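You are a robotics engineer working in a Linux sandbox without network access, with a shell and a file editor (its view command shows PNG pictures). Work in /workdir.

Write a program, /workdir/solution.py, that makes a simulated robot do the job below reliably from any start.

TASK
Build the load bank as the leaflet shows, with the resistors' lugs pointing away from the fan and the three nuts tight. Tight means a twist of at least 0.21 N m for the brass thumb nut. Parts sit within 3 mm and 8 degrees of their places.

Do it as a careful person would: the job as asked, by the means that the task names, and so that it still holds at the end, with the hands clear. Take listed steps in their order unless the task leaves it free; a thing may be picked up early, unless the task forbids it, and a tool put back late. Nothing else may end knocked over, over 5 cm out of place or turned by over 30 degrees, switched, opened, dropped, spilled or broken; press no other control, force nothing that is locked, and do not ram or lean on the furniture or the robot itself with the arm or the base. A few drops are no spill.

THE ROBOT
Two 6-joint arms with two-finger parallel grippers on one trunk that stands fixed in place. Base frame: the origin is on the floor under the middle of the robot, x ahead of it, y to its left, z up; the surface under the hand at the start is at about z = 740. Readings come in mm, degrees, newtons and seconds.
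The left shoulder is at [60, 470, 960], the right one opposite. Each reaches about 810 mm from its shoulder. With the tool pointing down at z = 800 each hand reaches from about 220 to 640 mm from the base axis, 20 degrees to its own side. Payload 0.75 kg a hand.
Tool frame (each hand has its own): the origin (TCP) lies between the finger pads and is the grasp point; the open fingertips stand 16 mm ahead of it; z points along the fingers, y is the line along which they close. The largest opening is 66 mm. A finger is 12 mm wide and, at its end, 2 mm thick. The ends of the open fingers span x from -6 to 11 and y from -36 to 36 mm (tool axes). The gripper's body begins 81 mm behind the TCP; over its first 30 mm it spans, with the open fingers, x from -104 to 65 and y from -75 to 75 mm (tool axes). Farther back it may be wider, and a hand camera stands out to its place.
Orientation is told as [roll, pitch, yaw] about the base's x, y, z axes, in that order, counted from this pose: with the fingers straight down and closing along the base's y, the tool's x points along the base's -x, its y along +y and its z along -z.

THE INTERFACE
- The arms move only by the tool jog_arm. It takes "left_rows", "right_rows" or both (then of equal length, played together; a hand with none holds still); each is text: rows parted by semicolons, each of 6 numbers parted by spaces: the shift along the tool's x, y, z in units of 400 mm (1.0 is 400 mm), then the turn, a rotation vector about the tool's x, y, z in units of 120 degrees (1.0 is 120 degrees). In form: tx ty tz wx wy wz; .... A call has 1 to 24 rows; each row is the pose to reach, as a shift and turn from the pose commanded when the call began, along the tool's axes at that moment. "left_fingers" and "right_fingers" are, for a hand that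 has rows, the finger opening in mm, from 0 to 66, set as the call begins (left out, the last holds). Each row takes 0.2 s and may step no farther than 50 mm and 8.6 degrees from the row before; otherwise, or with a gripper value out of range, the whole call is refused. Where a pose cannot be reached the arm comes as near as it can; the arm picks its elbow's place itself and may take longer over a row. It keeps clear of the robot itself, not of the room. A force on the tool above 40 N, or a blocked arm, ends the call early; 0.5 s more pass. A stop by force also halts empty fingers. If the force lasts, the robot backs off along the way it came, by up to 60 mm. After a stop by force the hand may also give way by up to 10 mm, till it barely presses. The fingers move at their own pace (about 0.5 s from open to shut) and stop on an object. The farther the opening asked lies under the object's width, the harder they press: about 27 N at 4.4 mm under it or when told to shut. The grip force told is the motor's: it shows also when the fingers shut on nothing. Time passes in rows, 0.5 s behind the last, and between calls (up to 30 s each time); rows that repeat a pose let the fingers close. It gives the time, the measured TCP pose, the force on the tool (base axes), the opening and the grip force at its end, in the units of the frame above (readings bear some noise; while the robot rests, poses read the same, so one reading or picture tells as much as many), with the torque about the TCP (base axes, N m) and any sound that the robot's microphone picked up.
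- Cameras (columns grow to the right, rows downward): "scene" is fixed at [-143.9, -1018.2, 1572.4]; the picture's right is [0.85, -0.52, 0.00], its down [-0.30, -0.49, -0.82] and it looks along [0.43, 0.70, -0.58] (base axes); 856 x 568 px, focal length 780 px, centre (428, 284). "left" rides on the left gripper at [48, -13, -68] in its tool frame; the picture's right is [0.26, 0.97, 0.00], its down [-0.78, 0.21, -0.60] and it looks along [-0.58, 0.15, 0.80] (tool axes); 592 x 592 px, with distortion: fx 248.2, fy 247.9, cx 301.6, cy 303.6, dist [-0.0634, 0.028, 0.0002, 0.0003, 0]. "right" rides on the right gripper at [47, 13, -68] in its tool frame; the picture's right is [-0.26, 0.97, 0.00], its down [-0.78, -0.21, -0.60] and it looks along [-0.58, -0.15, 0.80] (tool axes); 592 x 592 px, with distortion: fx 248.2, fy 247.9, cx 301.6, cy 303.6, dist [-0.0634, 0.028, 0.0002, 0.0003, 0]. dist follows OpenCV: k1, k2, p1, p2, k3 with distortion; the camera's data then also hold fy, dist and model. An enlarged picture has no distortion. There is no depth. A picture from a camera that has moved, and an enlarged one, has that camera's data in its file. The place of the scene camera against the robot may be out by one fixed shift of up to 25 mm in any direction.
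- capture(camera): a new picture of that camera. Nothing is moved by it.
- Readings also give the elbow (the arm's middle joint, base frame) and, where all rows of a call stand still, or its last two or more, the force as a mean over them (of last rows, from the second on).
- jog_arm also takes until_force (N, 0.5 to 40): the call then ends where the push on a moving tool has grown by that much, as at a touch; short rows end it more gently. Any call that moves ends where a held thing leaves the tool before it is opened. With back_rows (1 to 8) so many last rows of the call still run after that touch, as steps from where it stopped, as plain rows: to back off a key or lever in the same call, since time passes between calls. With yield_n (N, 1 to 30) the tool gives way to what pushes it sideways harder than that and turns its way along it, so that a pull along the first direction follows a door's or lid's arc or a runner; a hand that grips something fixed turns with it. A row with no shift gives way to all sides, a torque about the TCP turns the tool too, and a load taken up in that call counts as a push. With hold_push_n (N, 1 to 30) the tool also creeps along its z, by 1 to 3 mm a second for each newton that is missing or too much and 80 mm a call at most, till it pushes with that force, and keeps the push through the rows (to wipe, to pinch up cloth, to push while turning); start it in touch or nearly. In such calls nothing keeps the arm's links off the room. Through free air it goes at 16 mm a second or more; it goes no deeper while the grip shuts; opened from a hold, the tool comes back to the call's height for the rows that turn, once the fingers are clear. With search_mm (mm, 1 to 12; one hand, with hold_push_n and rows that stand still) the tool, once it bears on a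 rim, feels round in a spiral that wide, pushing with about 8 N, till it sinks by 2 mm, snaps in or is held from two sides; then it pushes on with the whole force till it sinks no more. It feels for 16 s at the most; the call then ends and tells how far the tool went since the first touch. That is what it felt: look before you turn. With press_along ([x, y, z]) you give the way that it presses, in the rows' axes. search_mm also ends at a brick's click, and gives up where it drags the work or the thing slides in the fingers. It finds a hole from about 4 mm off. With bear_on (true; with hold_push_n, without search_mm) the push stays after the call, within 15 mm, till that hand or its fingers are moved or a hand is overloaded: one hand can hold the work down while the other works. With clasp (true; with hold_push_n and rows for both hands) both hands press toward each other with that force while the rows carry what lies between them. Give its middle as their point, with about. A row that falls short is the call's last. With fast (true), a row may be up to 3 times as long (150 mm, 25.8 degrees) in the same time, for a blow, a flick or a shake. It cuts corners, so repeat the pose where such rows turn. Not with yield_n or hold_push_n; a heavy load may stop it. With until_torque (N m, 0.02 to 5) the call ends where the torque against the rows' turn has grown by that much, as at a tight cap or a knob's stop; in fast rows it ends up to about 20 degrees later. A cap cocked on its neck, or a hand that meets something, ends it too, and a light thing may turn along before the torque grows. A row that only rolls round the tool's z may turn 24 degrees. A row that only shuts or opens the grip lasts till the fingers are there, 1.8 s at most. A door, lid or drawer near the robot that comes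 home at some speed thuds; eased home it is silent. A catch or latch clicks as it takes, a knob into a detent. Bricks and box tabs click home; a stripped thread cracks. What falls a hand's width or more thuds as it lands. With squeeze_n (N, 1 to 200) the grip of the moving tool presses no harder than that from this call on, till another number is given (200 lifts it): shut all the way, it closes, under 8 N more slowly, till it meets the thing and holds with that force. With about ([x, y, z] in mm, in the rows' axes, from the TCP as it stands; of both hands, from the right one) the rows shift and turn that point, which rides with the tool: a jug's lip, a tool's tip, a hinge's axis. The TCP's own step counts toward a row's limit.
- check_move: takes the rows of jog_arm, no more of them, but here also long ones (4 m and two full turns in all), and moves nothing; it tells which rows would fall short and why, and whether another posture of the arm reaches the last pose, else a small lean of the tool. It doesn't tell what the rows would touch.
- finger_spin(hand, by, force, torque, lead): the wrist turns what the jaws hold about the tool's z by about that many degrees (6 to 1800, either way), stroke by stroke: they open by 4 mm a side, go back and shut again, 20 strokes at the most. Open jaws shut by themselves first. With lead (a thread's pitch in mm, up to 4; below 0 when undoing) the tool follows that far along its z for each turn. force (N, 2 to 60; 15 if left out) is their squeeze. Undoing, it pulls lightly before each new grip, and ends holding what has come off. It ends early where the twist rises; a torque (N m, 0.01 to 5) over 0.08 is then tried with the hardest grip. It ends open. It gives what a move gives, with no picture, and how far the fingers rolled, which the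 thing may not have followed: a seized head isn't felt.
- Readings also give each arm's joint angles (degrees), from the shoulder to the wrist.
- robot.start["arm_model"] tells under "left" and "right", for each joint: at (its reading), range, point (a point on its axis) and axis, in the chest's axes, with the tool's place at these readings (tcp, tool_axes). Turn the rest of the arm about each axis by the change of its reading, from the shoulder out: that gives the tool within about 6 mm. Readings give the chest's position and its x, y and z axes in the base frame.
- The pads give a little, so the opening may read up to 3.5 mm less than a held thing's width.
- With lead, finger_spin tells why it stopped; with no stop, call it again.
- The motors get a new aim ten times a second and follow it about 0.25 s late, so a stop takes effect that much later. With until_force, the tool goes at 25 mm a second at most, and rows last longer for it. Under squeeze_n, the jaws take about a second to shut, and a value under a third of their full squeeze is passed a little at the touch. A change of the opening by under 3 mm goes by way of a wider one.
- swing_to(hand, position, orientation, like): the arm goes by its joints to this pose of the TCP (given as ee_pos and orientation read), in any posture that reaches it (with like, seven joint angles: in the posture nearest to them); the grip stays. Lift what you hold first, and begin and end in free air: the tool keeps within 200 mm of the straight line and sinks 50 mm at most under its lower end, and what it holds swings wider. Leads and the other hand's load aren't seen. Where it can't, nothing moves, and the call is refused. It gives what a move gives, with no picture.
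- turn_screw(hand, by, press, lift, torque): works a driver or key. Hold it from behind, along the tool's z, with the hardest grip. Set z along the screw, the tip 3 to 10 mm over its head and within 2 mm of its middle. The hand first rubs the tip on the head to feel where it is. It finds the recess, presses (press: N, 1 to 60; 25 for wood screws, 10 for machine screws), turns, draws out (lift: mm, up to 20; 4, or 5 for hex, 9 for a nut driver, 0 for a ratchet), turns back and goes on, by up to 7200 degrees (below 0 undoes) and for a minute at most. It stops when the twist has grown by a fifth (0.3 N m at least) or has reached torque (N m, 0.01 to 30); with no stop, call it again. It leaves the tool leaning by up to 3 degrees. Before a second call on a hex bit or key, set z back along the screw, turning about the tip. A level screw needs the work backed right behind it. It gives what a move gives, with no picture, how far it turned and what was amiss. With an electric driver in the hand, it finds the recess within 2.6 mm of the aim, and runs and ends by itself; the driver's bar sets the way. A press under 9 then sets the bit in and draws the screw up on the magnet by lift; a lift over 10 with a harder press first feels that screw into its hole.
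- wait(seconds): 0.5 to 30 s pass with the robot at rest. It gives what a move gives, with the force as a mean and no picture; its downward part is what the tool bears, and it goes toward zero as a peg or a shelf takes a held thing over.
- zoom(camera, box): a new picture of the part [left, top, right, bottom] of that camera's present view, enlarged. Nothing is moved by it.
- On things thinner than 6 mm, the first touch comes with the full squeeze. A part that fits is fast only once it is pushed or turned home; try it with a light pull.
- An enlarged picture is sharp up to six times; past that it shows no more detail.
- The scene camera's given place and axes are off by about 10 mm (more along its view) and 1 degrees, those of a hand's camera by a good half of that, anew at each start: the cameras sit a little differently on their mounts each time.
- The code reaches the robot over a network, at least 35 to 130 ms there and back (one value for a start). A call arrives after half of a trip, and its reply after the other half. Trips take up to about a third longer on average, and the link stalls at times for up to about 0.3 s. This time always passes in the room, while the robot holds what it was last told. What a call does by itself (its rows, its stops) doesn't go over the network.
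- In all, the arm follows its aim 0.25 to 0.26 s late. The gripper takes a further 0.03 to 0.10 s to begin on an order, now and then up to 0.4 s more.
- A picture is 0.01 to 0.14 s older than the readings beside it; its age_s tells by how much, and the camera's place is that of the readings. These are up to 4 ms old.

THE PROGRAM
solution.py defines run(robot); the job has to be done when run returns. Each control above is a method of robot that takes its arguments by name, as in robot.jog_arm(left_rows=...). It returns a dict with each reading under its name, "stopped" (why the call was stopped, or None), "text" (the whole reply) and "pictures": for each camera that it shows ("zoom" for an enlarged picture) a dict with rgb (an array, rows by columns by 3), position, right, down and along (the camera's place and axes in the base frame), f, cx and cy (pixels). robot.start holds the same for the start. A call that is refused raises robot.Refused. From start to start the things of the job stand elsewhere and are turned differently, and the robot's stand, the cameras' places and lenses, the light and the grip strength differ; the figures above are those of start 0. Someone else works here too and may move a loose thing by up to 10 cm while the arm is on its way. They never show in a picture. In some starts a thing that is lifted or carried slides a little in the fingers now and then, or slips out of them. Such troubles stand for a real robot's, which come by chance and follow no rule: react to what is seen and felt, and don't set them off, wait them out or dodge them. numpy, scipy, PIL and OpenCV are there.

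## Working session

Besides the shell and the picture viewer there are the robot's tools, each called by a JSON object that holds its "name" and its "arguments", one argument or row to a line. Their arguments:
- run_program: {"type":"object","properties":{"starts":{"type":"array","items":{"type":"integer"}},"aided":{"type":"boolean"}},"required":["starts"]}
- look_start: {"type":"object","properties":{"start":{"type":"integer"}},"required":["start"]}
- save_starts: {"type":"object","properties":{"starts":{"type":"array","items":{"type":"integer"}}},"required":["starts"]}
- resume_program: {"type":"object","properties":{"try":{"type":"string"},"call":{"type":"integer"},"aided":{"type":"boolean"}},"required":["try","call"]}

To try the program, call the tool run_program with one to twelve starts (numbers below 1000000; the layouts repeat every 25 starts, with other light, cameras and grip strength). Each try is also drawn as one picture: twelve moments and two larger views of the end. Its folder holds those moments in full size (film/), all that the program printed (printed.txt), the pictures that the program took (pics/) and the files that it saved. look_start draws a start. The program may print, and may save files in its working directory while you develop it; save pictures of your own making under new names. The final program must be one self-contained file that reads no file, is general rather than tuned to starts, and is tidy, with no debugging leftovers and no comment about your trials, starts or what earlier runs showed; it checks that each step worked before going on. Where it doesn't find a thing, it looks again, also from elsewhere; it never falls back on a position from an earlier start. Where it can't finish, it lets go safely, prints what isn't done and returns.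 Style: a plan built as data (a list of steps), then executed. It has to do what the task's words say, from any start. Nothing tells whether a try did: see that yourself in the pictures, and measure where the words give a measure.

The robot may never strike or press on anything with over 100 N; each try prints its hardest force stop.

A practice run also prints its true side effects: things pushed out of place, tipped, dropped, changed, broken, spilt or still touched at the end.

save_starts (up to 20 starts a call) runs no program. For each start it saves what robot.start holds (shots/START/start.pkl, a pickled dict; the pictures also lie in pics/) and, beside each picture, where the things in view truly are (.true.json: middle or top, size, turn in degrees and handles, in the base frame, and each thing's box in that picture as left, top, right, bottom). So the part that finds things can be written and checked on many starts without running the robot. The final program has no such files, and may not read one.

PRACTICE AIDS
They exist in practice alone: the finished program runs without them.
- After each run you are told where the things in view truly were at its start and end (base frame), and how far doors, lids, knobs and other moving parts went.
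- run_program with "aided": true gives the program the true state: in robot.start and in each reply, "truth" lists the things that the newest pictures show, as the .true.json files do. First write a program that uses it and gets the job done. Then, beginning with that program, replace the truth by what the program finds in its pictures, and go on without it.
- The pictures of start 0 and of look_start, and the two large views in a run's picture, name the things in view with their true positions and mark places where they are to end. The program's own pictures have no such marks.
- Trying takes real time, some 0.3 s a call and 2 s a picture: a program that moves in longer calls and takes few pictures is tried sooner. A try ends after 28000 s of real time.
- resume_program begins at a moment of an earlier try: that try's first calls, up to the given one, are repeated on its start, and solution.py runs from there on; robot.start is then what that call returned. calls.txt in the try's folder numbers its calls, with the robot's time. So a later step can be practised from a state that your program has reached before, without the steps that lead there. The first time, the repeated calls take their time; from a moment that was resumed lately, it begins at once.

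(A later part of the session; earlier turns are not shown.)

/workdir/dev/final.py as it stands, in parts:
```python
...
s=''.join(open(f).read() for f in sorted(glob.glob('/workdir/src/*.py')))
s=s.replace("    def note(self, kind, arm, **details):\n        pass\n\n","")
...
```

```bash
cd /workdir && python3 dev/final.py /tmp/final.py && sed -n 1,620p /tmp/final.py | head -c 29000
```

```text
unused in pace {'twists'}
unused in runs_free {'twist'}
used once: ['run']
long: [] lines 2634
import functools
import itertools

import cv2
import numpy as np
from scipy.spatial import ConvexHull
from scipy.spatial.transform import Rotation

# ======================================================================================
# Geometry. Millimetres and degrees; a pose is a 4 x 4 matrix, and most helpers also take
# stacks of them.
# ======================================================================================

X, Y, Z = np.eye(3)
inv = np.linalg.inv
norm = np.linalg.norm


def dot(a, b):
    return np.einsum("...i,...i", a, b)


def unit(v):
    v = np.asarray(v, float)
    return v / np.maximum(norm(v, axis=-1, keepdims=True), 1e-12)


def shift(*p):
    """Pure translation, by three numbers or by (a stack of) vectors."""
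    p = np.asarray(p[0] if len(p) == 1 else p, float)
    T = np.tile(np.eye(4), p.shape[:-1] + (1, 1))
    T[..., :3, 3] = p
    return T


def turn(axis, angle=1.0):
    """Pure rotation by the rotation vector axis * angle."""
    v = np.radians(np.asarray(angle, float)[..., None] * axis)
    T = np.tile(np.eye(4), v.shape[:-1] + (1, 1))
    T[..., :3, :3] = Rotation.from_rotvec(v.reshape(-1, 3)).as_matrix().reshape(v.shape + (3,))
    return T


def up(height, T):
    return shift(0, 0, height) @ T


def about(point, R):
    """The rotation R, made about a point."""
    return shift(point) @ R @ shift(-point)


def rotvec(T):
    return np.degrees(Rotation.from_matrix(T[..., :3, :3]).as_rotvec())


def place(T):
    return T[..., :3, 3]


def apply(T, points):
    return np.asarray(points, float) @ np.swapaxes(T[..., :3, :3], -1, -2) + (
        place(T) if T.ndim == 2 else place(T)[..., None, :])


def nudge(T, twist):
    """T shifted by twist[:3] and turned about its own origin by twist[3:], in outer axes."""
    twist = np.asarray(twist, float)
    out = turn(twist[..., 3:]) @ T
    out[..., :3, 3] = place(T) + twist[..., :3]
    return out


def difference(A, B):
    """The twist that nudges B onto A."""
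    return np.r_[place(A) - place(B), rotvec(A @ inv(B))]


def between(A, B, fractions):
    """Poses on the straight way from A to B."""
    return nudge(A, np.outer(fractions, difference(B, A)))


def carried(lever):
    """Takes a twist about a point to the same motion, told about that point plus the lever."""
    M = np.tile(np.eye(6), np.shape(lever)[:-1] + (1, 1))
    M[..., :3, 3:] = np.radians(np.cross(lever[..., None, :], np.eye(3)))
    return M


def both(R):
    """The rotation of a twist."""
    M = np.zeros(R.shape[:-2] + (6, 6))
    M[..., :3, :3] = M[..., 3:, 3:] = R[..., :3, :3]
    return M


def angle_between(a, b):
    return np.degrees(np.arccos(np.clip(dot(unit(a), unit(b)), -1, 1)))


def swing(a, b):
    """The shortest rotation that takes direction a to direction b."""
    return turn(unit(np.cross(a, b)), angle_between(a, b))


def heading(v):
    return np.degrees(np.arctan2(v[..., 1], v[..., 0]))


def wrap(angle):
    return (angle + 180) % 360 - 180


class Hull:
    """A convex solid, kept as its corners and its faces' planes."""

    def __init__(self, corners):
        self.corners = np.asarray(corners, float)
        self.planes = np.unique(ConvexHull(self.corners).equations.round(5), axis=0)
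        self.low, self.high = self.corners.min(0), self.corners.max(0)

    def distance(self, points):
        """Distance of the points from the solid (a lower bound; negative inside)."""
        return (points @ self.planes[:, :3].T + self.planes[:, 3]).max(-1)

    def hides(self, points, eye, grow):
        """Whether the solid, grown a little, lies between each point and the eye."""
        a = points @ self.planes[:, :3].T + self.planes[:, 3] - grow
        b = self.planes[:, :3] @ eye + self.planes[:, 3] - grow
        t = a / np.where(np.abs(a - b) < 1e-9, 1e-9, a - b)
        enter = np.where(a > 0, np.where(b > 0, 2, t), 0).max(-1)
        leave = np.where((a <= 0) & (b > 0), t, 1).min(-1)
        return enter < leave


def box(x0, x1, y0, y1, z0, z1):
    return Hull(list(itertools.product((x0, x1), (y0, y1), (z0, z1))))


def ring_points(r, z, n, x=0.0, y=0.0):
    t = np.arange(n) * 2 * np.pi / n
    return np.c_[x + r * np.cos(t), y + r * np.sin(t), np.full(n, float(z))]


def drum(r, z0, z1, x=0.0, y=0.0, sides=16):
    return Hull(np.r_[ring_points(r, z0, sides, x, y), ring_points(r, z1, sides, x, y)])


# An edge sample is a row: point (3), tangent (3), direction of the brighter side (3, or 0).

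def line(a, b, n, bright=(0, 0, 0)):
    a, b = np.asarray(a, float), np.asarray(b, float)
    t = (np.arange(n) + 0.5) / n
    return np.c_[a + np.outer(t, b - a), np.tile(unit(b - a), (n, 1)), np.tile(bright, (n, 1))]


def rim(r, z, n, bright=0, x=0.0, y=0.0):
    """A circle about z; bright is -1 where its inside is the brighter side, 1 for the outside."""
    out = ring_points(1, 0, n)
    return np.c_[ring_points(r, z, n, x, y), np.cross(Z, out), bright * out]


def outline(x0, x1, y0, y1, z, spacing):
    c = np.array([(x0, y0, z), (x1, y0, z), (x1, y1, z), (x0, y1, z)], float)
    return np.concatenate([line(a, b, max(3, int(norm(b - a) / spacing)))
                           for a, b in zip(c, np.roll(c, -1, 0))])


def box_edges(x0, x1, y0, y1, z0, z1, spacing):
    posts = [line((x, y, z0), (x, y, z1), max(2, int((z1 - z0) / spacing)))
             for x in (x0, x1) for y in (y0, y1)]
    return np.concatenate(posts + [outline(x0, x1, y0, y1, z, spacing) for z in (z0, z1)])


def moved(T, edges):
    R = T[:3, :3].T
    return np.c_[apply(T, edges[:, :3]), edges[:, 3:6] @ R, edges[:, 6:9] @ R]


class Shape:
    """A rigid thing: convex solids, sharp edges, and tubes (x, y, r, z0, z1, samples) whose
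    outline depends on where they are seen from."""

    def __init__(self, hulls, edges=(), tubes=(), spacing=6.0):
        self.hulls, self.tubes = list(hulls), tubes
        self.sharp = np.concatenate(edges) if len(edges) else np.zeros((0, 9))
        self.corners = np.concatenate([h.corners for h in self.hulls])
        self.low, self.high = self.corners.min(0), self.corners.max(0)
        self.middle = (self.low + self.high) / 2
        self.radius = norm(self.corners - self.middle, axis=1).max()
        self.points = np.concatenate([self.skin(h, spacing) for h in self.hulls])

    @staticmethod
    def skin(hull, spacing):
        """The corners, and points spread over the surface."""
        axes = [np.linspace(a, b, int(np.ceil((b - a) / spacing)) + 1)
                for a, b in zip(hull.low, hull.high)]
        grid = np.stack(np.meshgrid(*axes), -1).reshape(-1, 3)
        depth = hull.distance(grid)
        return np.r_[hull.corners, grid[(depth < 0.01) & (depth > -0.6 * spacing)]]

    def at(self, T):
        """The same solids and sharp edges, brought to a pose."""
        return Shape([Hull(apply(T, h.corners)) for h in self.hulls], [moved(T, self.sharp)], spacing=900)

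    def distance(self, points):
        return np.min([h.distance(points) for h in self.hulls], axis=0)

    def hides(self, points, eye, grow):
        return np.any([h.hides(points, eye, grow) for h in self.hulls], axis=0)

    def edges(self, eye):
        """The edge samples that show from the eye (in the shape's own frame)."""
        found = [self.sharp]
        for x, y, r, z0, z1, n in self.tubes:
            away = eye[:2] - (x, y)
            if norm(away) > 1.2 * r:
                for side in (-1, 1):
                    a = np.arctan2(away[1], away[0]) + side * np.arccos(r / norm(away))
                    px, py = x + r * np.cos(a), y + r * np.sin(a)
                    found.append(line((px, py, z0), (px, py, z1), n))
        edges = np.concatenate(found)
        points = edges[:, :3].copy()
        for end in (self.low[2], self.high[2]):  # the mouth of a bore shows with its end face
            points[np.abs(points[:, 2] - end) < 1.4, 2] = end
        return edges[~self.hides(points, eye, -0.25)]


# ======================================================================================
# The kit. Its frame has the origin on the board under the middle of the base; x points
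# from the rods to the fan, z up. A part's frame stands at the middle of its underside.
# ======================================================================================

PLATE, ROD_TOP, ROD_X, ROD_Y, POCKET_X, POCKET_TOP = 10.0, 140.0, -25.0, (65, 0, -65), 41.1, 23.9
BOARD_X, BOARD_Y, TABLE = (-200, 150), (-390, 390), -8.0
FLANGE, BUSH_HEIGHT, TUBE_HEIGHT, BAR_HEIGHT, NUT_HEIGHT, HUB = 10.0, 17.0, 90.0, 6.0, 15.0, 5.0
LUG_Z, SCREW_X, BORE = (9.8, 80.2), 24.6, 9.35


class Pipe(Shape):
    """A shape with the bore of a resistor, through which the rim at its far end may show."""

    def edges(self, eye):
        far, near = sorted((1, TUBE_HEIGHT - 1), reverse=bool(eye[2] < TUBE_HEIGHT / 2))
        ring = rim(BORE, far, 48)
        at_mouth = ring[:, :2] + (eye[:2] - ring[:, :2]) * (near - far) / (eye[2] - far)
        return np.r_[super().edges(eye), ring[norm(at_mouth, axis=1) < BORE - 0.6]]


BUSH = Shape(
    [drum(15, 0, FLANGE, sides=24),
     Hull(np.r_[ring_points(9, FLANGE, 16), ring_points(9, 14, 16), ring_points(7.5, BUSH_HEIGHT, 16)])],
    [rim(15, 0, 48), rim(15, FLANGE, 48), rim(9, FLANGE, 16), rim(7.5, BUSH_HEIGHT, 20),
     rim(4.8, 0, 14), rim(3.5, 1.3, 12), rim(4.8, BUSH_HEIGHT, 10), rim(3.5, BUSH_HEIGHT - 1.3, 8)],
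    [(0, 0, 15, 1, FLANGE - 1, 4), (0, 0, 9, FLANGE + 1, 14, 2)])
NUT = Shape(
    [drum(14, HUB, NUT_HEIGHT, sides=24), drum(8, 0, HUB)],
    [rim(14, HUB, 61), rim(14, NUT_HEIGHT, 61), rim(3.35, NUT_HEIGHT, 24), rim(8, 0, 20), rim(3.35, 0, 16)],
    [(0, 0, 14.2, HUB + 1, NUT_HEIGHT - 1, 5)])
TUBE = Shape(
    [drum(16, 0, TUBE_HEIGHT, sides=24)],
    [rim(16, z, 44, -1) for z in (0, TUBE_HEIGHT)] + [rim(BORE, z, 30, 1) for z in (1, TUBE_HEIGHT - 1)]
    + [rim(16.1, z, 24) for z in (2.8, TUBE_HEIGHT - 2.8)]
    + [rim(16.6, z + side * 4.05, 24) for z in LUG_Z for side in (-1, 1)],
    [(0, 0, 16.2, 15, 75, 14)], spacing=8)
LUGS = Shape(TUBE.hulls + [box(16, 29, -1, 1, z - 3.9, z + 3.9) for z in LUG_Z],
             [box_edges(17.5, 28.8, -1, 1, z - 3.9, z + 3.9, 2.5) for z in LUG_Z], spacing=900)
RESISTOR = Pipe(LUGS.hulls, [TUBE.sharp, LUGS.sharp], TUBE.tubes, spacing=8)
FAN = Shape([box(-12.5, 12.5, -30, 30, 0, 60)], [box_edges(-12.5, 12.5, -30, 30, 0, 60, 3)])
BAR = Shape(
    [box(-17, 17, -88, 88, 0, BAR_HEIGHT)],
    [box_edges(-17, 17, -88, 88, 0, BAR_HEIGHT, 5)] + [rim(4, BAR_HEIGHT, 20, y=y) for y in ROD_Y])

POCKET = [box(23.6, 58.6, s * 30.6, s * 35.1, PLATE, POCKET_TOP) for s in (-1, 1)] + [
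    box(x, x + 4.4, -35.1, 35.1, PLATE, POCKET_TOP) for x in (23.6, 54.2)]
BASE = Shape(
    [box(-65, 65, -105, 105, 0, PLATE)] + POCKET
    + [Hull(np.r_[ring_points(3, PLATE, 8, ROD_X, y), ring_points(3, ROD_TOP - 1.5, 8, ROD_X, y),
                  ring_points(2, ROD_TOP, 8, ROD_X, y)]) for y in ROD_Y],
    [outline(-64.6, 64.6, -104.5, 104.5, PLATE, 6), outline(28, 54.2, -30.6, 30.6, PLATE, 8)]
    + [outline(23.6, 58.6, -35.1, 35.1, z, 6) for z in (PLATE, POCKET_TOP)]
    + [rim(2, ROD_TOP, 10, x=ROD_X, y=y) for y in ROD_Y],
    [(ROD_X, y, r, z0, z1, n) for y in ROD_Y for r, z0, z1, n in ((3, 14, 118, 14), (2.9, 121, 138, 8))])
RODS_ALONE = Shape(BASE.hulls[1:], spacing=900)
BOARD = Shape([box(*BOARD_X, *BOARD_Y, TABLE, 0)], [outline(*BOARD_X, *BOARD_Y, 0, 14)], spacing=900)
PEGS = Shape([drum(9, 0, 13, -25, y, sides=8) for y in (200, 280, -200)]
             + [drum(3.5, 0, 13, -125, y, sides=6) for y in (180, 240, 300)]
             + [drum(16, 0, 9, -125, y, sides=12) for y in (-180, -240, -300)]
             + [box(49, 101, y - 4, y + 4, 0, 12) for y in (217, 283)])
ROOM = Shape([box(-235, 900, -900, 900, -60, TABLE), BOARD.hulls[0],
              Hull([(x, y, z) for x, z in ((183, TABLE), (265, 300), (900, TABLE), (900, 300))
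                    for y in (-420, 420)])], spacing=2000)


class Bench:
    """The pose of the board, with its pegs and the room round it, in the frame of the kit."""

    def __init__(self):
        self.lay(np.eye(4))

    def lay(self, pose):
        self.pose, self.board = pose, BOARD.at(pose)
        self.kit = Shape(BASE.hulls + self.board.hulls, [BASE.sharp, self.board.sharp], BASE.tubes, spacing=900)

    def local(self, points):
        return apply(inv(self.pose), points)


BENCH = Bench()

# The platform that the arms stand on, in the robot's frame.
PLATFORM = Shape([box(100, 192, -620, 620, 745, 825)], spacing=24)

# The hand, in its tool frame. GRIP is the middle between the fingertips.
# Its camera sees them along TO_FINGERS, and sees best along CLEAR_VIEW, past them.
DOWN, GRIP, OPEN = np.diag([-1.0, 1, -1, 1]), np.array([2.7, 0, 15.5]), 66.0
TO_FINGERS, CLEAR_VIEW = unit((-0.54, 0, 1)), unit((-0.3, 0, 1))


def finger_edges(width):
    """The straight edges that outline the fingers in their hand's camera (tool frame)."""
    edges = []
    for s in (-1, 1):
        y = s * width / 2
        edges += [line((7.64, y + s * 1.99, 16.25), (13.97, y + s * 15.63, -15), 20),
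                  line((7.64, y, 16.25), (-2.23, y, 16.25), 10),
                  line((-2.23, y, 16.25), (-13.38, y + s * 3.09, -15), 20)]
    return edges


def finger_hulls(width):
    section = [(16.25, -2.3, 7.7, 0, 2), (-15, -13.4, 14, 3.1, 15.7), (-36, -21, 25, 5, 25),
               (-52, -27, 25, 6.6, 28), (-80, -25, 16, 9, 28)]
    return [Hull([(x, s * (width / 2 + y), z) for z, x0, x1, y0, y1 in part
                  for x in (x0, x1) for y in (y0, y1)])
            for s in (-1, 1) for part in (section[:2], section[1:])]


def fingers(width):
    return Shape(finger_hulls(width), finger_edges(width), spacing=900)


@functools.lru_cache(maxsize=None)
def hand_shape(width, camera_y):
    """Fingers, rail, wrist, the camera on its stalk and the bracket opposite (tool frame)."""
    return Shape(finger_hulls(width) + [
        box(-30, 21, -78, 78, -108, -76), box(-35, 35, -35, 35, -225, -106),
        box(40, 69, camera_y - 15, camera_y + 15, -92, -59),
        box(19, 45, camera_y - 8, camera_y + 8, -100, -76),
        box(-108, -52, -27, 27, -149, -91), box(-55, -28, -16, 16, -137, -104)], spacing=900)


FOREARM_SHAPE = Shape([box(-300, 25, -36, 36, -36, 36)], spacing=900)


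class Kind:
    """A sort of part: how many the kit has, its shape, the share of its edges that shows when it
    is plainly seen, the ways in which it can be held and those in which it rests. A hold is
    (point, headings of the hand, width there, cost)."""

    def __init__(self, name, count, shape, plain, holds, rests):
        self.name, self.count, self.shape, self.plain, self.rests = name, count, shape, plain, rests
        leans = np.arange(-180, 180, 7.5)
        table = [(shift(point) @ turn(Z, yaw) @ turn(Y, leans) @ DOWN @ shift(-GRIP), width, cost)
                 for point, yaws, width, cost in holds for yaw in yaws]
        self.grasps = np.concatenate([row[0] for row in table])
        self.widths, self.costs = (np.repeat([row[k] for row in table], len(leans)) for k in (1, 2))

    def usable(self):
        """The grasps in which the hand touches the part with its fingertips alone."""
        usable = np.ones(len(self.grasps), bool)
        for width in set(self.widths):
            chosen = self.widths == width
            points = apply(inv(self.grasps[chosen]), self.shape.points)
            depth = [hull.distance(points).min(1) for hull in hand_shape(round(width + 7), 0).hulls]
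            usable[chosen] = np.min(depth, 0) > 2.3
        return usable


AROUND = range(0, 360, 15)
UPRIGHT = np.eye(4)


def lying(shape, radius):
    return shift(0, 0, radius) @ turn(X, 90) @ shift(0, 0, -shape.middle[2])


def inverted(shape):
    return shift(0, 0, 2 * shape.middle[2]) @ turn(X, 180)


KINDS = {kind.name: kind for kind in [
    Kind("fan", 1, FAN, 0.58, [((0, y, z), (90, 270), 25, abs(y) / 40 + abs(z - 42) / 40)
                               for y in (0, -17, 17) for z in (42, 18)]
         + [((0, 0, z), (0, 180), 60, 3) for z in (42, 18)],
         [UPRIGHT, shift(0, 0, 12.5) @ turn(Y, 90) @ shift(0, 0, -30)]),
    Kind("tie bar", 1, BAR, 0.75, [((0, y, z), (90, 270), 34, abs(y) / 25 + z / 10)
                                   for y in (0, -16, 16, -48, 48, -58, 58) for z in (2.5, 4.7)], [UPRIGHT]),
    Kind("rod", 0, Shape([drum(3, 0, ROD_TOP - PLATE, sides=8)]), 1,
         [((0, 0, z), AROUND, 6, z / 40) for z in (22, 40)], [UPRIGHT]),
    Kind("bush", 6, BUSH, 0.74, [((0, 0, 5), AROUND, 30, 0)], [UPRIGHT, inverted(BUSH), lying(BUSH, 15)]),
    Kind("nut", 3, NUT, 0.58, [((0, 0, 8.5), AROUND, 28, 0)], [UPRIGHT, inverted(NUT), lying(NUT, 14)]),
    Kind("resistor", 3, RESISTOR, 0.58,
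         [((0, 0, z), [yaw for yaw in AROUND if abs(wrap(2 * yaw)) <= 90], 32, 0) for z in (18, 72)]
         + [((0, 0, z), (60, 120, 240, 300), 32, 1) for z in (36, 54)],
         [UPRIGHT] + [lying(RESISTOR, 16.5) @ turn(Z, lugs) for lugs in (-31, 211)])]}


class Thing:
    """A part and where it was last seen; once it is built in, `step` tells by which step. Of a
    resistor, `lugs` tells whether they have been seen and `tints` what colour it showed."""

    def __init__(self, kind, pose):
        self.kind, self.pose, self.step = kind, pose, None
        self.lugs, self.tints = False, [(0.0, 0.05)]

    @property
    def shape(self):
        return self.kind.shape

    @property
    def middle(self):
        return apply(self.pose, self.shape.middle)

    @property
    def corners(self):
        return apply(self.pose, self.shape.corners)

    @property
    def redness(self):
        """Below nought for a green tube, about nought for a black and above for a brown one."""
        red, squareness = np.array(self.tints).T
        return np.sum(red * squareness ** 3) / np.sum(squareness ** 4)

    @property
    def rise(self):
        """How far it has to be lifted to come free: off the ground, or off a rod as well."""
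        rods = np.array([(ROD_X, y, z) for y in ROD_Y for z in np.arange(PLATE, ROD_TOP, 3)])
        threaded = self.shape.hulls[0].distance(apply(inv(self.pose), rods)).min() < -1
        return max(45.0, threaded * (ROD_TOP + 14 - self.corners[:, 2].min()))


# ======================================================================================
# Vision: shapes are fitted to the edges in a picture.
# ======================================================================================

ROUGH, FINE = (28, 22, 16, 12, 8, 6, 4), (2.5, 1.6, 1.0, 0.6, 0.4, 0.4)


def information(*sigmas):
    return np.diag(1 / np.square(np.array(sigmas, float)))


class Picture:
    """A picture with its camera's lens and the best known pose of that camera."""

    def __init__(self, data, pose):
        self.rgb, self.pose = np.asarray(data["rgb"], np.uint8), pose
        self.focal = np.array([data["f"], data.get("fy", data["f"])], float)
        self.centre = np.array([data["cx"], data["cy"]], float) - 0.5
        self.distortion = data.get("dist")
        self.size = np.array(self.rgb.shape[1::-1])
        self.lab = cv2.cvtColor(self.rgb.astype(np.float32) / 255, cv2.COLOR_RGB2Lab)
        self.blockers = []
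        self.blurred = {}

    @property
    def eye(self):
        return place(self.pose)

    def project(self, points):
        local = (points - self.eye) @ self.pose[:3, :3]
        u = local[..., :2] / np.maximum(local[..., 2:], 1e-3)
        if self.distortion is not None:
            k1, k2, p1, p2, k3 = self.distortion
            a, b = u[..., :1], u[..., 1:]
            r2 = np.minimum(a * a + b * b, 9)
            u = u * (1 + r2 * (k1 + r2 * (k2 + r2 * k3))) + np.concatenate(
                [2 * p1 * a * b + p2 * (r2 + 2 * a * a), p1 * (r2 + 2 * b * b) + 2 * p2 * a * b], -1)
        return np.clip(u * self.focal + self.centre, -3e4, 3e4)

    def shows(self, points, border=4):
        """Whether the points are inside the frame and behind none of the known blockers."""
        u = self.project(points)
        seen = np.all((u > border) & (u < self.size - 1 - border), -1)
        for shape, T, grow in self.blockers:
            back = inv(T)
            local, eye = apply(back, points), apply(back, self.eye)
            rays = unit(local - eye)
            near = seen & (norm(np.cross(shape.middle - eye, rays), axis=-1) < shape.radius + grow)
            if near.any():
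                seen[near] = ~shape.hides(local[near], eye, grow)
        return seen

    def scale(self, point):
        """Pixels per millimetre at a point."""
        return self.focal[0] / max(30.0, (point - self.eye) @ self.pose[:3, 2])

    def smooth(self, sigma):
        level = max(0, int(round(2 * np.log2(max(sigma, 0.7) / 0.7))))
        if level not in self.blurred:
            self.blurred[level] = cv2.GaussianBlur(self.lab, (0, 0), 0.7 * 2 ** (level / 2))
        return self.blurred[level]

    def edges(self, shape, T):
        """The shape's visible edge samples: points, pixels, normals in the picture and the
        side of those that is brighter."""
        edges = moved(T, shape.edges(apply(inv(T), self.eye)))
        edges = edges[self.shows(edges[:, :3])]
        points = edges[:, :3]
        u = self.project(points)
        normals = unit(self.project(points + 0.01 * edges[:, 3:6]) - u)[:, ::-1] * (1, -1)
        bright = np.sign(np.sum((self.project(points + 0.01 * edges[:, 6:9]) - u) * normals, 1))
        return points, u, normals, bright


def sample(image, u, interpolation=cv2.INTER_LINEAR):
    """The image's values at a stack of pixels."""
    flat = np.asarray(u, np.float32).reshape(-1, 2)
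    rows = np.resize(flat, (len(flat) // 512 + 1, 512, 2))
    values = cv2.remap(image, rows, None, interpolation, borderMode=cv2.BORDER_REPLICATE)
    return values.reshape((-1,) + image.shape[2:])[:len(flat)].reshape(u.shape[:-1] + image.shape[2:])


def match_edges(picture, u, normals, bright, reach):
    """For each sample, the offset of the likeliest edge along its normal, and its contrast."""
    pitch = max(1.0, reach / 8)
    offsets = np.arange(-int(reach / pitch) - 2, int(reach / pitch) + 3) * pitch
    along = normals[:, ::-1] * (1, -1)
    grid = (u[:, None, None] + offsets[:, None, None] * normals[:, None, None]
            + np.array([-1.5, 0, 1.5])[:, None] * pitch * along[:, None, None])
    profile = sample(picture.smooth(0.7 * pitch), grid).mean(2)
    step = profile[:, 2:] - profile[:, :-2]
    contrast = norm(step, axis=2) * np.where(step[..., 0] * bright[:, None] < 0, 0.15, 1)
    before, here, after = contrast[:, :-2], contrast[:, 1:-1], contrast[:, 2:]
    offsets = offsets[2:-2]
    peaks = np.where((here >= after) & (here > before), here, 0)
    k = np.argmax(np.sqrt(peaks) * np.exp(-0.5 * (offsets / (0.6 * reach)) ** 2), 1)
    i = np.arange(len(u))
    bend = np.minimum(before[i, k] - 2 * here[i, k] + after[i, k], -1e-6)
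    fine = np.clip(0.5 * (before[i, k] - after[i, k]) / bend, -0.5, 0.5)
    return offsets[k] + fine * pitch, peaks[i, k]


class Fit:
    """A fitted pose, what the picture alone tells about it (as an information matrix and the
    pull that goes with it), and the share and number of edge samples that were found."""

    def __init__(self, pose, info=np.zeros((6, 6)), pull=np.zeros(6), quality=0.0, count=0):
        self.pose, self.info, self.pull, self.quality, self.count = pose, info, pull, quality, count

    @property
    def merit(self):
        """Edge samples found, less half of those missed; it lets unlike outlines be compared."""
        return self.count * (1.5 - 0.5 / max(self.quality, 0.01))


def fit_shape(views, T, expected, prior, reaches=FINE):
    """Fits one pose to the views, which are (picture, shape) pairs. It begins at T and is
    held toward the expected pose by the prior information."""
    result = Fit(T)
    for reach in reaches:
        rows = [r for r in (edge_equations(*view, T, reach) for view in views) if r is not None]
        if not rows:
            return Fit(T)
        rows = np.concatenate(rows)
        J, (offset, weight, spread, variance, slack) = rows[:, :6], rows[:, 6:].T
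        twist = np.zeros(6)
        for width in (3, 1.5, 1, 1):
            w = weight / (1 + ((offset - J @ twist) / (width * spread)) ** 2) / variance
            info = J.T @ (w[:, None] * J)
            twist = np.linalg.solve(info + prior, J.T @ (w * offset) + prior @ difference(expected, T))
        T = nudge(T, twist)
        left = offset - J @ twist
        found = weight * (np.abs(left) < slack)
        result = Fit(T, info, J.T @ (w * left), found.mean(), found.sum())
    return result


def edge_equations(picture, shape, T, reach):
    """One row for each edge sample: how it moves with the pose, how far off the picture has
    it, its weight, the spread and variance of that offset, and what still counts as a hit."""
    points, u, normals, bright = picture.edges(shape, T)
    if len(points) < 12:
        return None
    scale = picture.scale(points.mean(0))
    reach = max(3.0, reach * scale)
    offset, contrast = match_edges(picture, u, normals, bright, reach)
    slope = np.stack([np.sum((picture.project(points + 0.01 * a) - u) * normals, 1) / 0.01
                      for a in (X, Y, Z)], 1)
    noise = max(0.5, reach / 5), (0.3 + 0.05 * scale) ** 2 * max(1, len(u) / 30), 0.8 + 0.15 * scale
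    return np.c_[slope, np.radians(np.cross(points - place(T), slope)), offset,
                 np.clip((contrast - 1.2) / 4, 0, 1), np.tile(noise, (len(u), 1))]


def scan(picture, shape, poses, reach, grain, axes=(X, Y)):
    """Slides each pose along two axes by up to reach, in steps of grain (mm). Gives the best
    (score, pose) of each, the best first."""
    pitch = max(1.0, 0.8 * grain * picture.scale(apply(poses[0], shape.middle)))
    gradient = [cv2.Sobel(picture.smooth(0.7 * pitch), -1, *order) * (pitch / 4)
                for order in ((1, 0), (0, 1))]
    n = int(reach / grain)
    steps = np.mgrid[-n:n + 1, -n:n + 1].reshape(2, -1).T * grain
    steps = steps[norm(steps, axis=1) <= (n + 0.5) * grain] @ np.array(axes)
    results = []
    for T in poses:
        points, u, normals, bright = picture.edges(shape, T)
        if len(points) < 12:
            continue
        keep = np.linspace(0, len(u) - 1, min(len(u), 110)).astype(int)
        nx, ny = normals[keep, :1].astype(np.float32), normals[keep, 1:].astype(np.float32)
        u = picture.project(points[keep] + steps[:, None])
        gx, gy = (sample(g, u, cv2.INTER_NEAREST) for g in gradient)
        across, along = gx * nx + gy * ny, gx * ny - gy * nx
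        response = norm(across, axis=2) * np.where(across[..., 0] * bright[keep] < 0, 0.15, 1)
        scores = np.tanh(np.maximum(response - norm(along, axis=2), 0) / 6).mean(1)
        best = np.argmax(scores - 0.03 * (norm(steps, axis=1) / (reach + 1)) ** 2)
        results.append((scores[best], shift(steps[best]) @ T))
```

```bash
cd /workdir && cat src/90_job.py; ls runs | tail -5; grep -h "clock\|done" runs/030*/printed.txt | head -20
```

```text
# ======================================================================================
# Working through the steps.
# ======================================================================================

TIME_LIMIT = 3600.0
SLIDE = 40.0  # how far a base that stands out of reach is drawn in; it has to stay within 5 cm


class Builder(Handler):
    """Does the steps one by one, and deals with what goes wrong on the way."""

    def __init__(self, robot):
        super().__init__(robot)
        self.tight, self.turners, self.in_reach, self.carry_on = set(), {}, {}, None

    def planner(self, thing, things=None):
        return Planner(self.arms, self.things if things is None else things, thing, self.failures)

    def candidates(self, step):
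        """The loose things that suit a step, in groups: first those that need no turning over."""
        fitting = [thing for thing in self.loose if thing.kind is step.kind]
        if step.redness is not None and fitting:
            return [[min(fitting, key=lambda thing: abs(thing.redness - step.redness))]]
        level = [thing for thing in fitting if thing.pose[2, 2] * step.seat[2, 2] > 0.4]
        return [level, [thing for thing in fitting if thing not in level]]

    def choose(self, step):
        """The next carry toward a step: of its own part, or of a thing that is in the way."""
        if self.lacking(step.kind) and (step.redness is not None or not self.candidates(step)[0]):
            self.seek(step.kind)
        if step.redness is not None:
            self.study_resistors()
            if self.lacking(step.kind):
                raise Stuck("a resistor cannot be found")
        groups = self.candidates(step)
        for thing in self.loose:
            if gap(step.kind.shape, step.seat, thing.shape, thing.pose) < 3 and not any(thing in g for g in groups):
                return self.planner(thing).aside([place(step.seat)]), None
        for group in groups:
            legs = [leg for leg in (self.planner(thing).plan(step.goals()) for thing in group) if leg]
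            if legs:
                return min(legs, key=lambda leg: leg.cost - 3 * (leg.thing.rise > 45)), step.goals()
            for thing in group:
                if leg := self.make_way(thing, step):
                    return leg, None
        return None, None

    def make_way(self, thing, step):
        """A carry that takes away what keeps a hand from bringing a thing to its seat, or None."""
        points = thing.middle, place(step.seat)
        near = sorted((min(norm(other.middle - p) for p in points), k) for k, other in enumerate(self.loose))
        for other in (self.loose[k] for distance, k in near if 0 < distance < 170):
            if self.planner(thing, [t for t in self.things if t is not other]).plan(step.goals()):
                if leg := self.planner(other).aside(points):
                    return leg
        return None

    def early_leg(self, step):
        """A carry that fetches a part which the growing stack would shut in, or None."""
        later = STEPS[STEPS.index(step) + 1:]
        for thing in self.loose:
            uses = [s for s in later if s.kind is thing.kind
                    and (s.seat[2, 2] > 0) == (thing.pose[2, 2] > -0.4 or thing.kind.name != "bush")]
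            key = tuple((thing.middle / 12).round())
            if not uses or thing.middle[0] < -170 or abs(thing.middle[1]) > 290 or key in self.in_reach:
                continue
            stack = [Thing(s.kind, s.seat) for s in STEPS[:STEPS.index(uses[-1])]]
            self.in_reach[key] = self.planner(thing, stack).aside()
            if self.in_reach[key] is None or self.in_reach[key].cost > 6:
                leg = self.planner(thing).aside([(x, 0, 0) for x in (0, 100)])
                if leg:
                    del self.in_reach[key]
                    return leg
        return None

    def carry(self, leg, goals, step):
        """Looks at the thing from above, takes it, and builds it in or sets it down."""
        arm, thing = leg.arm, leg.thing
        self.note("leg", arm, name=thing.kind.name, lean=(lean_of(thing.pose @ leg.grasp), lean_of(leg.station.pose @ leg.grasp)), seat=leg.station.seat, station=leg.station.pose, cost=leg.cost, pick=thing.pose)
        known = [(other, other.pose) for other in self.things]
        if self.look_at(thing.middle, 240, heading((thing.pose @ leg.grasp)[:3, 1]) - 90, [arm]):
            self.notice(arm, thing.middle, 150)
        if thing not in self.things:
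            return self.seek(thing.kind, thing.middle)
        if len(known) != len(self.things) or any(other.pose is not pose for other, pose in known):
            leg = self.planner(thing).plan(goals) if goals else self.planner(thing).solve([leg.station])
        origin = thing.pose
        if leg is None or not self.take(leg):
            return None
        self.carry_on = leg, origin
        if not leg.station.seat:
            self.set_down(leg.arm, leg.station)
        elif any(thing in group for group in self.candidates(step)) and self.put_in(leg, step):
            if not self.inspect(step, thing, leg.arm) and thing not in self.things:
                self.seek(thing.kind, thing.middle)
        else:
            self.put_away(leg, origin)

    def recover(self, step, trouble):
        """Gets the hand clear after a bump or a slip, and looks what has become of things."""
        arm = self.active
        print(f"{step.title}: {str(trouble)[:70]}; looking again")
        thing, where = arm.held, apply(arm.pose, GRIP)
        if isinstance(trouble, Slipped):
            arm.held = None
            self.things.remove(thing)
        elif thing is None and 8 < arm.width and arm.read("gripper_force") > 5:
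            arm.fingers(arm.width + 11)
        if arm.held is not None:
            thing.pose = arm.pose @ arm.in_hand
            arm.line(up(min(thing.rise, 30 if thing.rise <= 45 else 150), arm.pose), 6)
            self.failures.append(self.carry_on[0].station.pose @ self.carry_on[0].grasp)
            return self.put_away(*self.carry_on)
        arm.follow(arm.spaced(np.array([arm.q, self.raised(arm, arm.pose, self.lowest(arm, arm.pose) + 30)]), 8))
        if thing is not None and thing.kind is step.kind and norm((where - place(step.seat))[:2]) < 100:
            thing.pose = up(8 * step.tighten, step.seat)
            self.things.append(thing)
            self.inspect(step, thing)
        if thing is not None:
            self.seek(thing.kind, where)

    def reaches_pocket(self):
        """Whether a hand can hold the fan in its pocket without much strain."""
        return self.planner(Thing(STEPS[0].kind, STEPS[0].seat), []).solve(STEPS[0].goals(), limit=6.5) is not None

    def draw_in(self):
        """Clears the board before the base and slides the base toward the robot."""
        way = shift(BENCH.pose[0, 3] - SLIDE, 0, 0)
        for thing in self.loose:
            if gap(BASE, way, thing.shape, thing.pose) < 12:
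                leg = self.planner(thing).aside([(-70, y, 0) for y in (-70, 0, 70)])
                break
        else:
            leg = self.planner(Thing(REACH.kind, REACH.seat)).solve([Station(way @ REACH.seat, ROD_TOP)])
        if leg is None:
            raise Stuck("the base stands out of reach")
        if leg.thing.kind is REACH.kind:
            self.slid = True
            self.slide_base(leg)
        else:
            self.carry(leg, None, REACH)

    def built(self, step):
        return next((thing for thing in self.things if thing.step is step), None)

    def advance(self, step):
        """Does the next thing toward a step."""
        if nut := self.built(step):
            self.slid = True
            self.turners[nut] = self.turners.get(nut) or nut_turner(self, nut)
            if self.turners[nut].screw():
                self.tight.add(step.title)
            return
        if step is REACH:
            return self.draw_in()
        for thing in self.loose:
            if thing.kind is step.kind and step.is_met_by(thing.pose) and self.inspect(step, thing):
                return
        leg, goals = self.early_leg(step), None
        if leg is None:
            leg, goals = self.choose(step)
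        if leg is None:
            raise Stuck(f"no {step.kind.name} can be found and brought to its place")
        self.carry(leg, goals, step)

    def is_done(self, step):
        if step is REACH:
            return BENCH.pose[0, 3] > SLIDE - 12 or self.reaches_pocket()
        return self.built(step) is not None and (not step.tighten or step.title in self.tight)

    def do(self, step):
        self.note("step", self.arms[0], title=step.title)
        self.tight.discard(step.title)
        trouble = None
        for _ in range(16):
            if self.last["clock"] > TIME_LIMIT:
                raise Stuck("it has taken too long")
            try:
                if trouble is not None:
                    self.recover(step, trouble)
                    trouble = None
                if self.slid and self.built(step) is None:
                    self.find_base()
                if self.is_done(step):
                    return
                self.advance(step)
            except Stopped as new:
                trouble = new
        if not self.is_done(step):
            raise Stuck("it did not work out in many tries")

    def finish(self):
        """Leaves the hands empty and clear."""
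        for _ in range(4):
            try:
                arm = self.active
                if arm is not None and arm.held is not None:
                    self.put_away(*self.carry_on)
                if arm is not None:
                    self.park(arm)
                return
            except Slipped:
                self.active.held = None
            except Stopped:
                continue


def run(robot):
    builder = Builder(robot)
    try:
        builder.wake()
        builder.survey()
        for step in PLAN:
            builder.do(step)
    except (Stuck, Stopped, robot.Refused) as reason:
        print(f"Giving up: {reason}")
    builder.finish()
    left = [step.title for step in STEPS if not builder.is_done(step)]
    print("Not done: " + "; ".join(left) if left else "The load bank is built and its nuts are tight.")
030_start71
030_start85
030_start86
030_start97
030_start98
```

```bash
cd /workdir && for d in runs/030_* runs/029_*; do echo -n "$d: "; tail -1 $d/calls.txt | cut -c1-60; done; grep -n "#" /tmp/final.py | grep -v "====" | cut -c1-170
```

```text
runs/030_start100: 908 1238.8 s jog_arm
runs/030_start108: 968 1404.6 s jog_arm
runs/030_start39: 941 1343.5 s jog_arm
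runs/030_start41: 993 1476.3 s jog_arm
runs/030_start49: 858 1146.9 s jog_arm
runs/030_start63: 1071 1569.1 s jog_arm
runs/030_start68: 1332 2083.9 s jog_arm
runs/030_start71: 1024 1511.1 s jog_arm
runs/030_start85: 1278 1895.0 s jog_arm
runs/030_start86: 1098 1597.8 s jog_arm
runs/030_start97: 1192 1805.6 s jog_arm
runs/030_start98: 1310 1882.8 s jog_arm
runs/029_start40: 1150 1792.4 s jog_arm
runs/029_start42: 1027 1518.0 s jog_arm
runs/029_start44: 1257 1866.9 s jog_arm
runs/029_start45: 971 1422.7 s jog_arm
runs/029_start47: 1200 1803.5 s jog_arm
runs/029_start59: 1054 1624.6 s jog_arm
runs/029_start62: 1003 1455.4 s jog_arm
runs/029_start73: 1543 2276.5 s jog_arm
runs/029_start75: 859 1354.8 s jog_arm
runs/029_start78: 1011 1553.6 s jog_arm
runs/029_start81: 1085 1578.1 s jog_arm
runs/029_start83: 959 1332.6 s jog_arm
10:# Geometry. Millimetres and degrees; a pose is a 4 x 4 matrix, and most helpers also take
11:# stacks of them.
150:# An edge sample is a row: point (3), tangent (3), direction of the brighter side (3, or 0).
225:        for end in (self.low[2], self.high[2]):  # the mouth of a bore shows with its end face
231:# The kit. Its frame has the origin on the board under the middle of the base; x points
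232:# from the rods to the fan, z up. A part's frame stands at the middle of its underside.
312:# The platform that the arms stand on, in the robot's frame.
315:# The hand, in its tool frame. GRIP is the middle between the fingertips.
316:# Its camera sees them along TO_FINGERS, and sees best along CLEAR_VIEW, past them.
446:# Vision: shapes are fitted to the edges in a picture.
634:# Finding things: colours in plan views tell where to look closely.
817:            if shape is TUBE and len(turns) == 1:  # a standing tube mirrors the board; its end shows
875:                pose = pose @ about(kind.shape.middle * Z, turn(X, 180))  # it most likely toppled outward
919:    # A lug's two faces and its screw are easily taken for each other, so each turn nearby is tried.
938:# The arms. Their joints are soft and stick, and their readings are some millimetres and
939:# degrees off; both are learnt as the work goes on.
947:STRETCHED = 46.0  # with the elbow straighter than this the arm is unsteady, and its friction reads as a bump
1085:    # ---- readings
1123:    # ---- motion
1151:        mirror = -self.side  # the left arm reads its turning joints the other way round
1283:    # ---- pictures
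1381:# Planning: which hand takes a part how, and whether it has to be set down on the way.
1439:    CARRY, CHANGE = 2.5, 0.3  # what it costs to carry once more, and to begin with the other arm
1460:        if self.kind.shape is BAR:  # seen end on, the bar cannot be lined up with the rods
1584:# The job, as the leaflet shows it.
1639:PLAN = [REACH] + STEPS + STEPS[-3:-1]  # the last nut may ease the first two, so they are gone over again
1643:# Getting about.
1646:LOW, HIGH = 50, 112  # levels that clear the small parts, and a standing resistor
1663:        self.slid = False  # whether the base may have moved on the board since it was last measured
1819:# Keeping track of the parts.
1822:# Places to look at and turns of the hand: first those that cover the board, then others.
1979:# Taking parts and putting them in.
2060:            arm.line(shift(0.6 * (place(end) - place(arm.pose)) * (1, 1, 0)) @ end, 2.5)  # the soft arm trails
2230:# Turning the nuts.
2233:TIGHT, AMPLE = 0.21, 0.30  # N m: what the job asks for, and where the hand stops turning
2245:        self.free = []  # twists that were read while the nut ran freely
2246:        self.gaps = []  # how far it stood over the tie bar at each stroke
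2419:# Working through the steps.
2423:SLIDE = 40.0  # how far a base that stands out of reach is drawn in; it has to stay within 5 cm
```

```bash
cd /workdir && sed -i 's/^TIME_LIMIT = 3600.0/TIME_LIMIT = 3000.0  # seconds/' src/90_job.py && python3 dev/final.py /workdir/solution.py && cp solution.py /tmp/final_031.py && python3 -c "
import solution; print(len(solution.PLAN), [s.title for s in solution.PLAN])" && grep -n "open(\|pickle\|truth\|imwrite\|print(" solution.py; rm -rf runs/*/pics __pycache__; sed -n 1583,1642p solution.py
```

```text
unused in pace {'twists'}
unused in runs_free {'twist'}
used once: ['run']
long: [] lines 2634
17 ['base within reach', 'fan in its pocket', 'lower bush on the left rod', 'lower bush on the middle rod', 'lower bush on the right rod', 'green resistor on the left rod', 'brown resistor on the middle rod', 'black resistor on the right rod', 'upper bush on the left rod', 'upper bush on the middle rod', 'upper bush on the right rod', 'tie bar over the rods', 'nut tight on the left rod', 'nut tight on the middle rod', 'nut tight on the right rod', 'nut tight on the left rod', 'nut tight on the middle rod']
2518:        print(f"{step.title}: {str(trouble)[:70]}; looking again")
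2631:        print(f"Giving up: {reason}")
2634:    print("Not done: " + "; ".join(left) if left else "The load bank is built and its nuts are tight.")
# ======================================================================================
# The job, as the leaflet shows it.
# ======================================================================================

class Step:
    """A part and its seat; the turns about the upright that suit it there; the height at which
    its underside meets the rod or pocket that leads it in; how far over its seat it may be let
    go; the redness of the resistor that is meant; and whether it is then screwed tight."""

    def __init__(self, title, kind, seat, yaws, entry=ROD_TOP, drops=(0,), redness=None, tighten=False):
        self.title, self.kind, self.seat, self.yaws = title, KINDS[kind], seat, yaws
        self.entry, self.drops, self.redness, self.tighten = entry, drops, redness, tighten
        self.floor = apply(seat, self.kind.shape.corners)[:, 2].min()
        self.mouth = apply(inv(seat), np.r_[place(seat)[:2], self.floor])

    def seats(self):
        return [nudge(self.seat, (0, 0, 0, 0, 0, yaw)) for yaw in self.yaws]

    def goals(self):
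        return [Station(up(drop, seat), self.entry - self.floor - drop + 14, drop / 40, 8, seat=True)
                for seat in self.seats() for drop in self.drops]

    def miss(self, pose):
        """How far a part in a pose has its mouth beside and above its seat, and is turned."""
        off = apply(pose, self.mouth) - apply(self.seat, self.mouth)
        turned = angle_between(pose[:3, 2], self.seat[:3, 2])
        if self.yaws is not AROUND:
            turned = min(norm(rotvec(pose @ inv(seat))) for seat in self.seats())
        return norm(off[:2]), off[2], turned

    def is_met_by(self, pose):
        """Whether a part is in its seat; for a nut, on its thread."""
        beside, above, turned = self.miss(pose)
        return beside < 3 and -3.5 < above < (12 if self.tighten else 3.5) and turned < (9 if self.tighten else 5.5)


def on_rod(y, z, pose=UPRIGHT):
    return shift(ROD_X, y, z) @ pose


TUBE_FOOT = PLATE + FLANGE
BAR_FOOT = TUBE_FOOT + TUBE_HEIGHT + FLANGE
RODS = dict(zip(("left", "middle", "right"), ROD_Y))
TUBES = {"left": ("green", -1.0), "middle": ("brown", 1.0), "right": ("black", 0.05)}
STEPS = (
    [Step("fan in its pocket", "fan", shift(POCKET_X, 0, PLATE), (0, 180), entry=POCKET_TOP + 10)]
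    + [Step(f"lower bush on the {rod} rod", "bush", on_rod(y, PLATE), AROUND, drops=(0, 14, 28, 42))
       for rod, y in RODS.items()]
    + [Step(f"{colour} resistor on the {rod} rod", "resistor", on_rod(RODS[rod], TUBE_FOOT, turn(Z, 180)),
            (0,), redness=redness) for rod, (colour, redness) in TUBES.items()]
    + [Step(f"upper bush on the {rod} rod", "bush", on_rod(y, BAR_FOOT, turn(X, 180)), AROUND)
       for rod, y in RODS.items()]
    + [Step("tie bar over the rods", "tie bar", on_rod(0, BAR_FOOT), (0, 180))]
    + [Step(f"nut tight on the {rod} rod", "nut", on_rod(y, BAR_FOOT + BAR_HEIGHT), AROUND, drops=(8,),
            tighten=True) for rod, y in RODS.items()])
REACH = Step("base within reach", "rod", on_rod(0, PLATE), (0,))
PLAN = [REACH] + STEPS + STEPS[-3:-1]  # the last nut may ease the first two, so they are gone over again


# ======================================================================================
```

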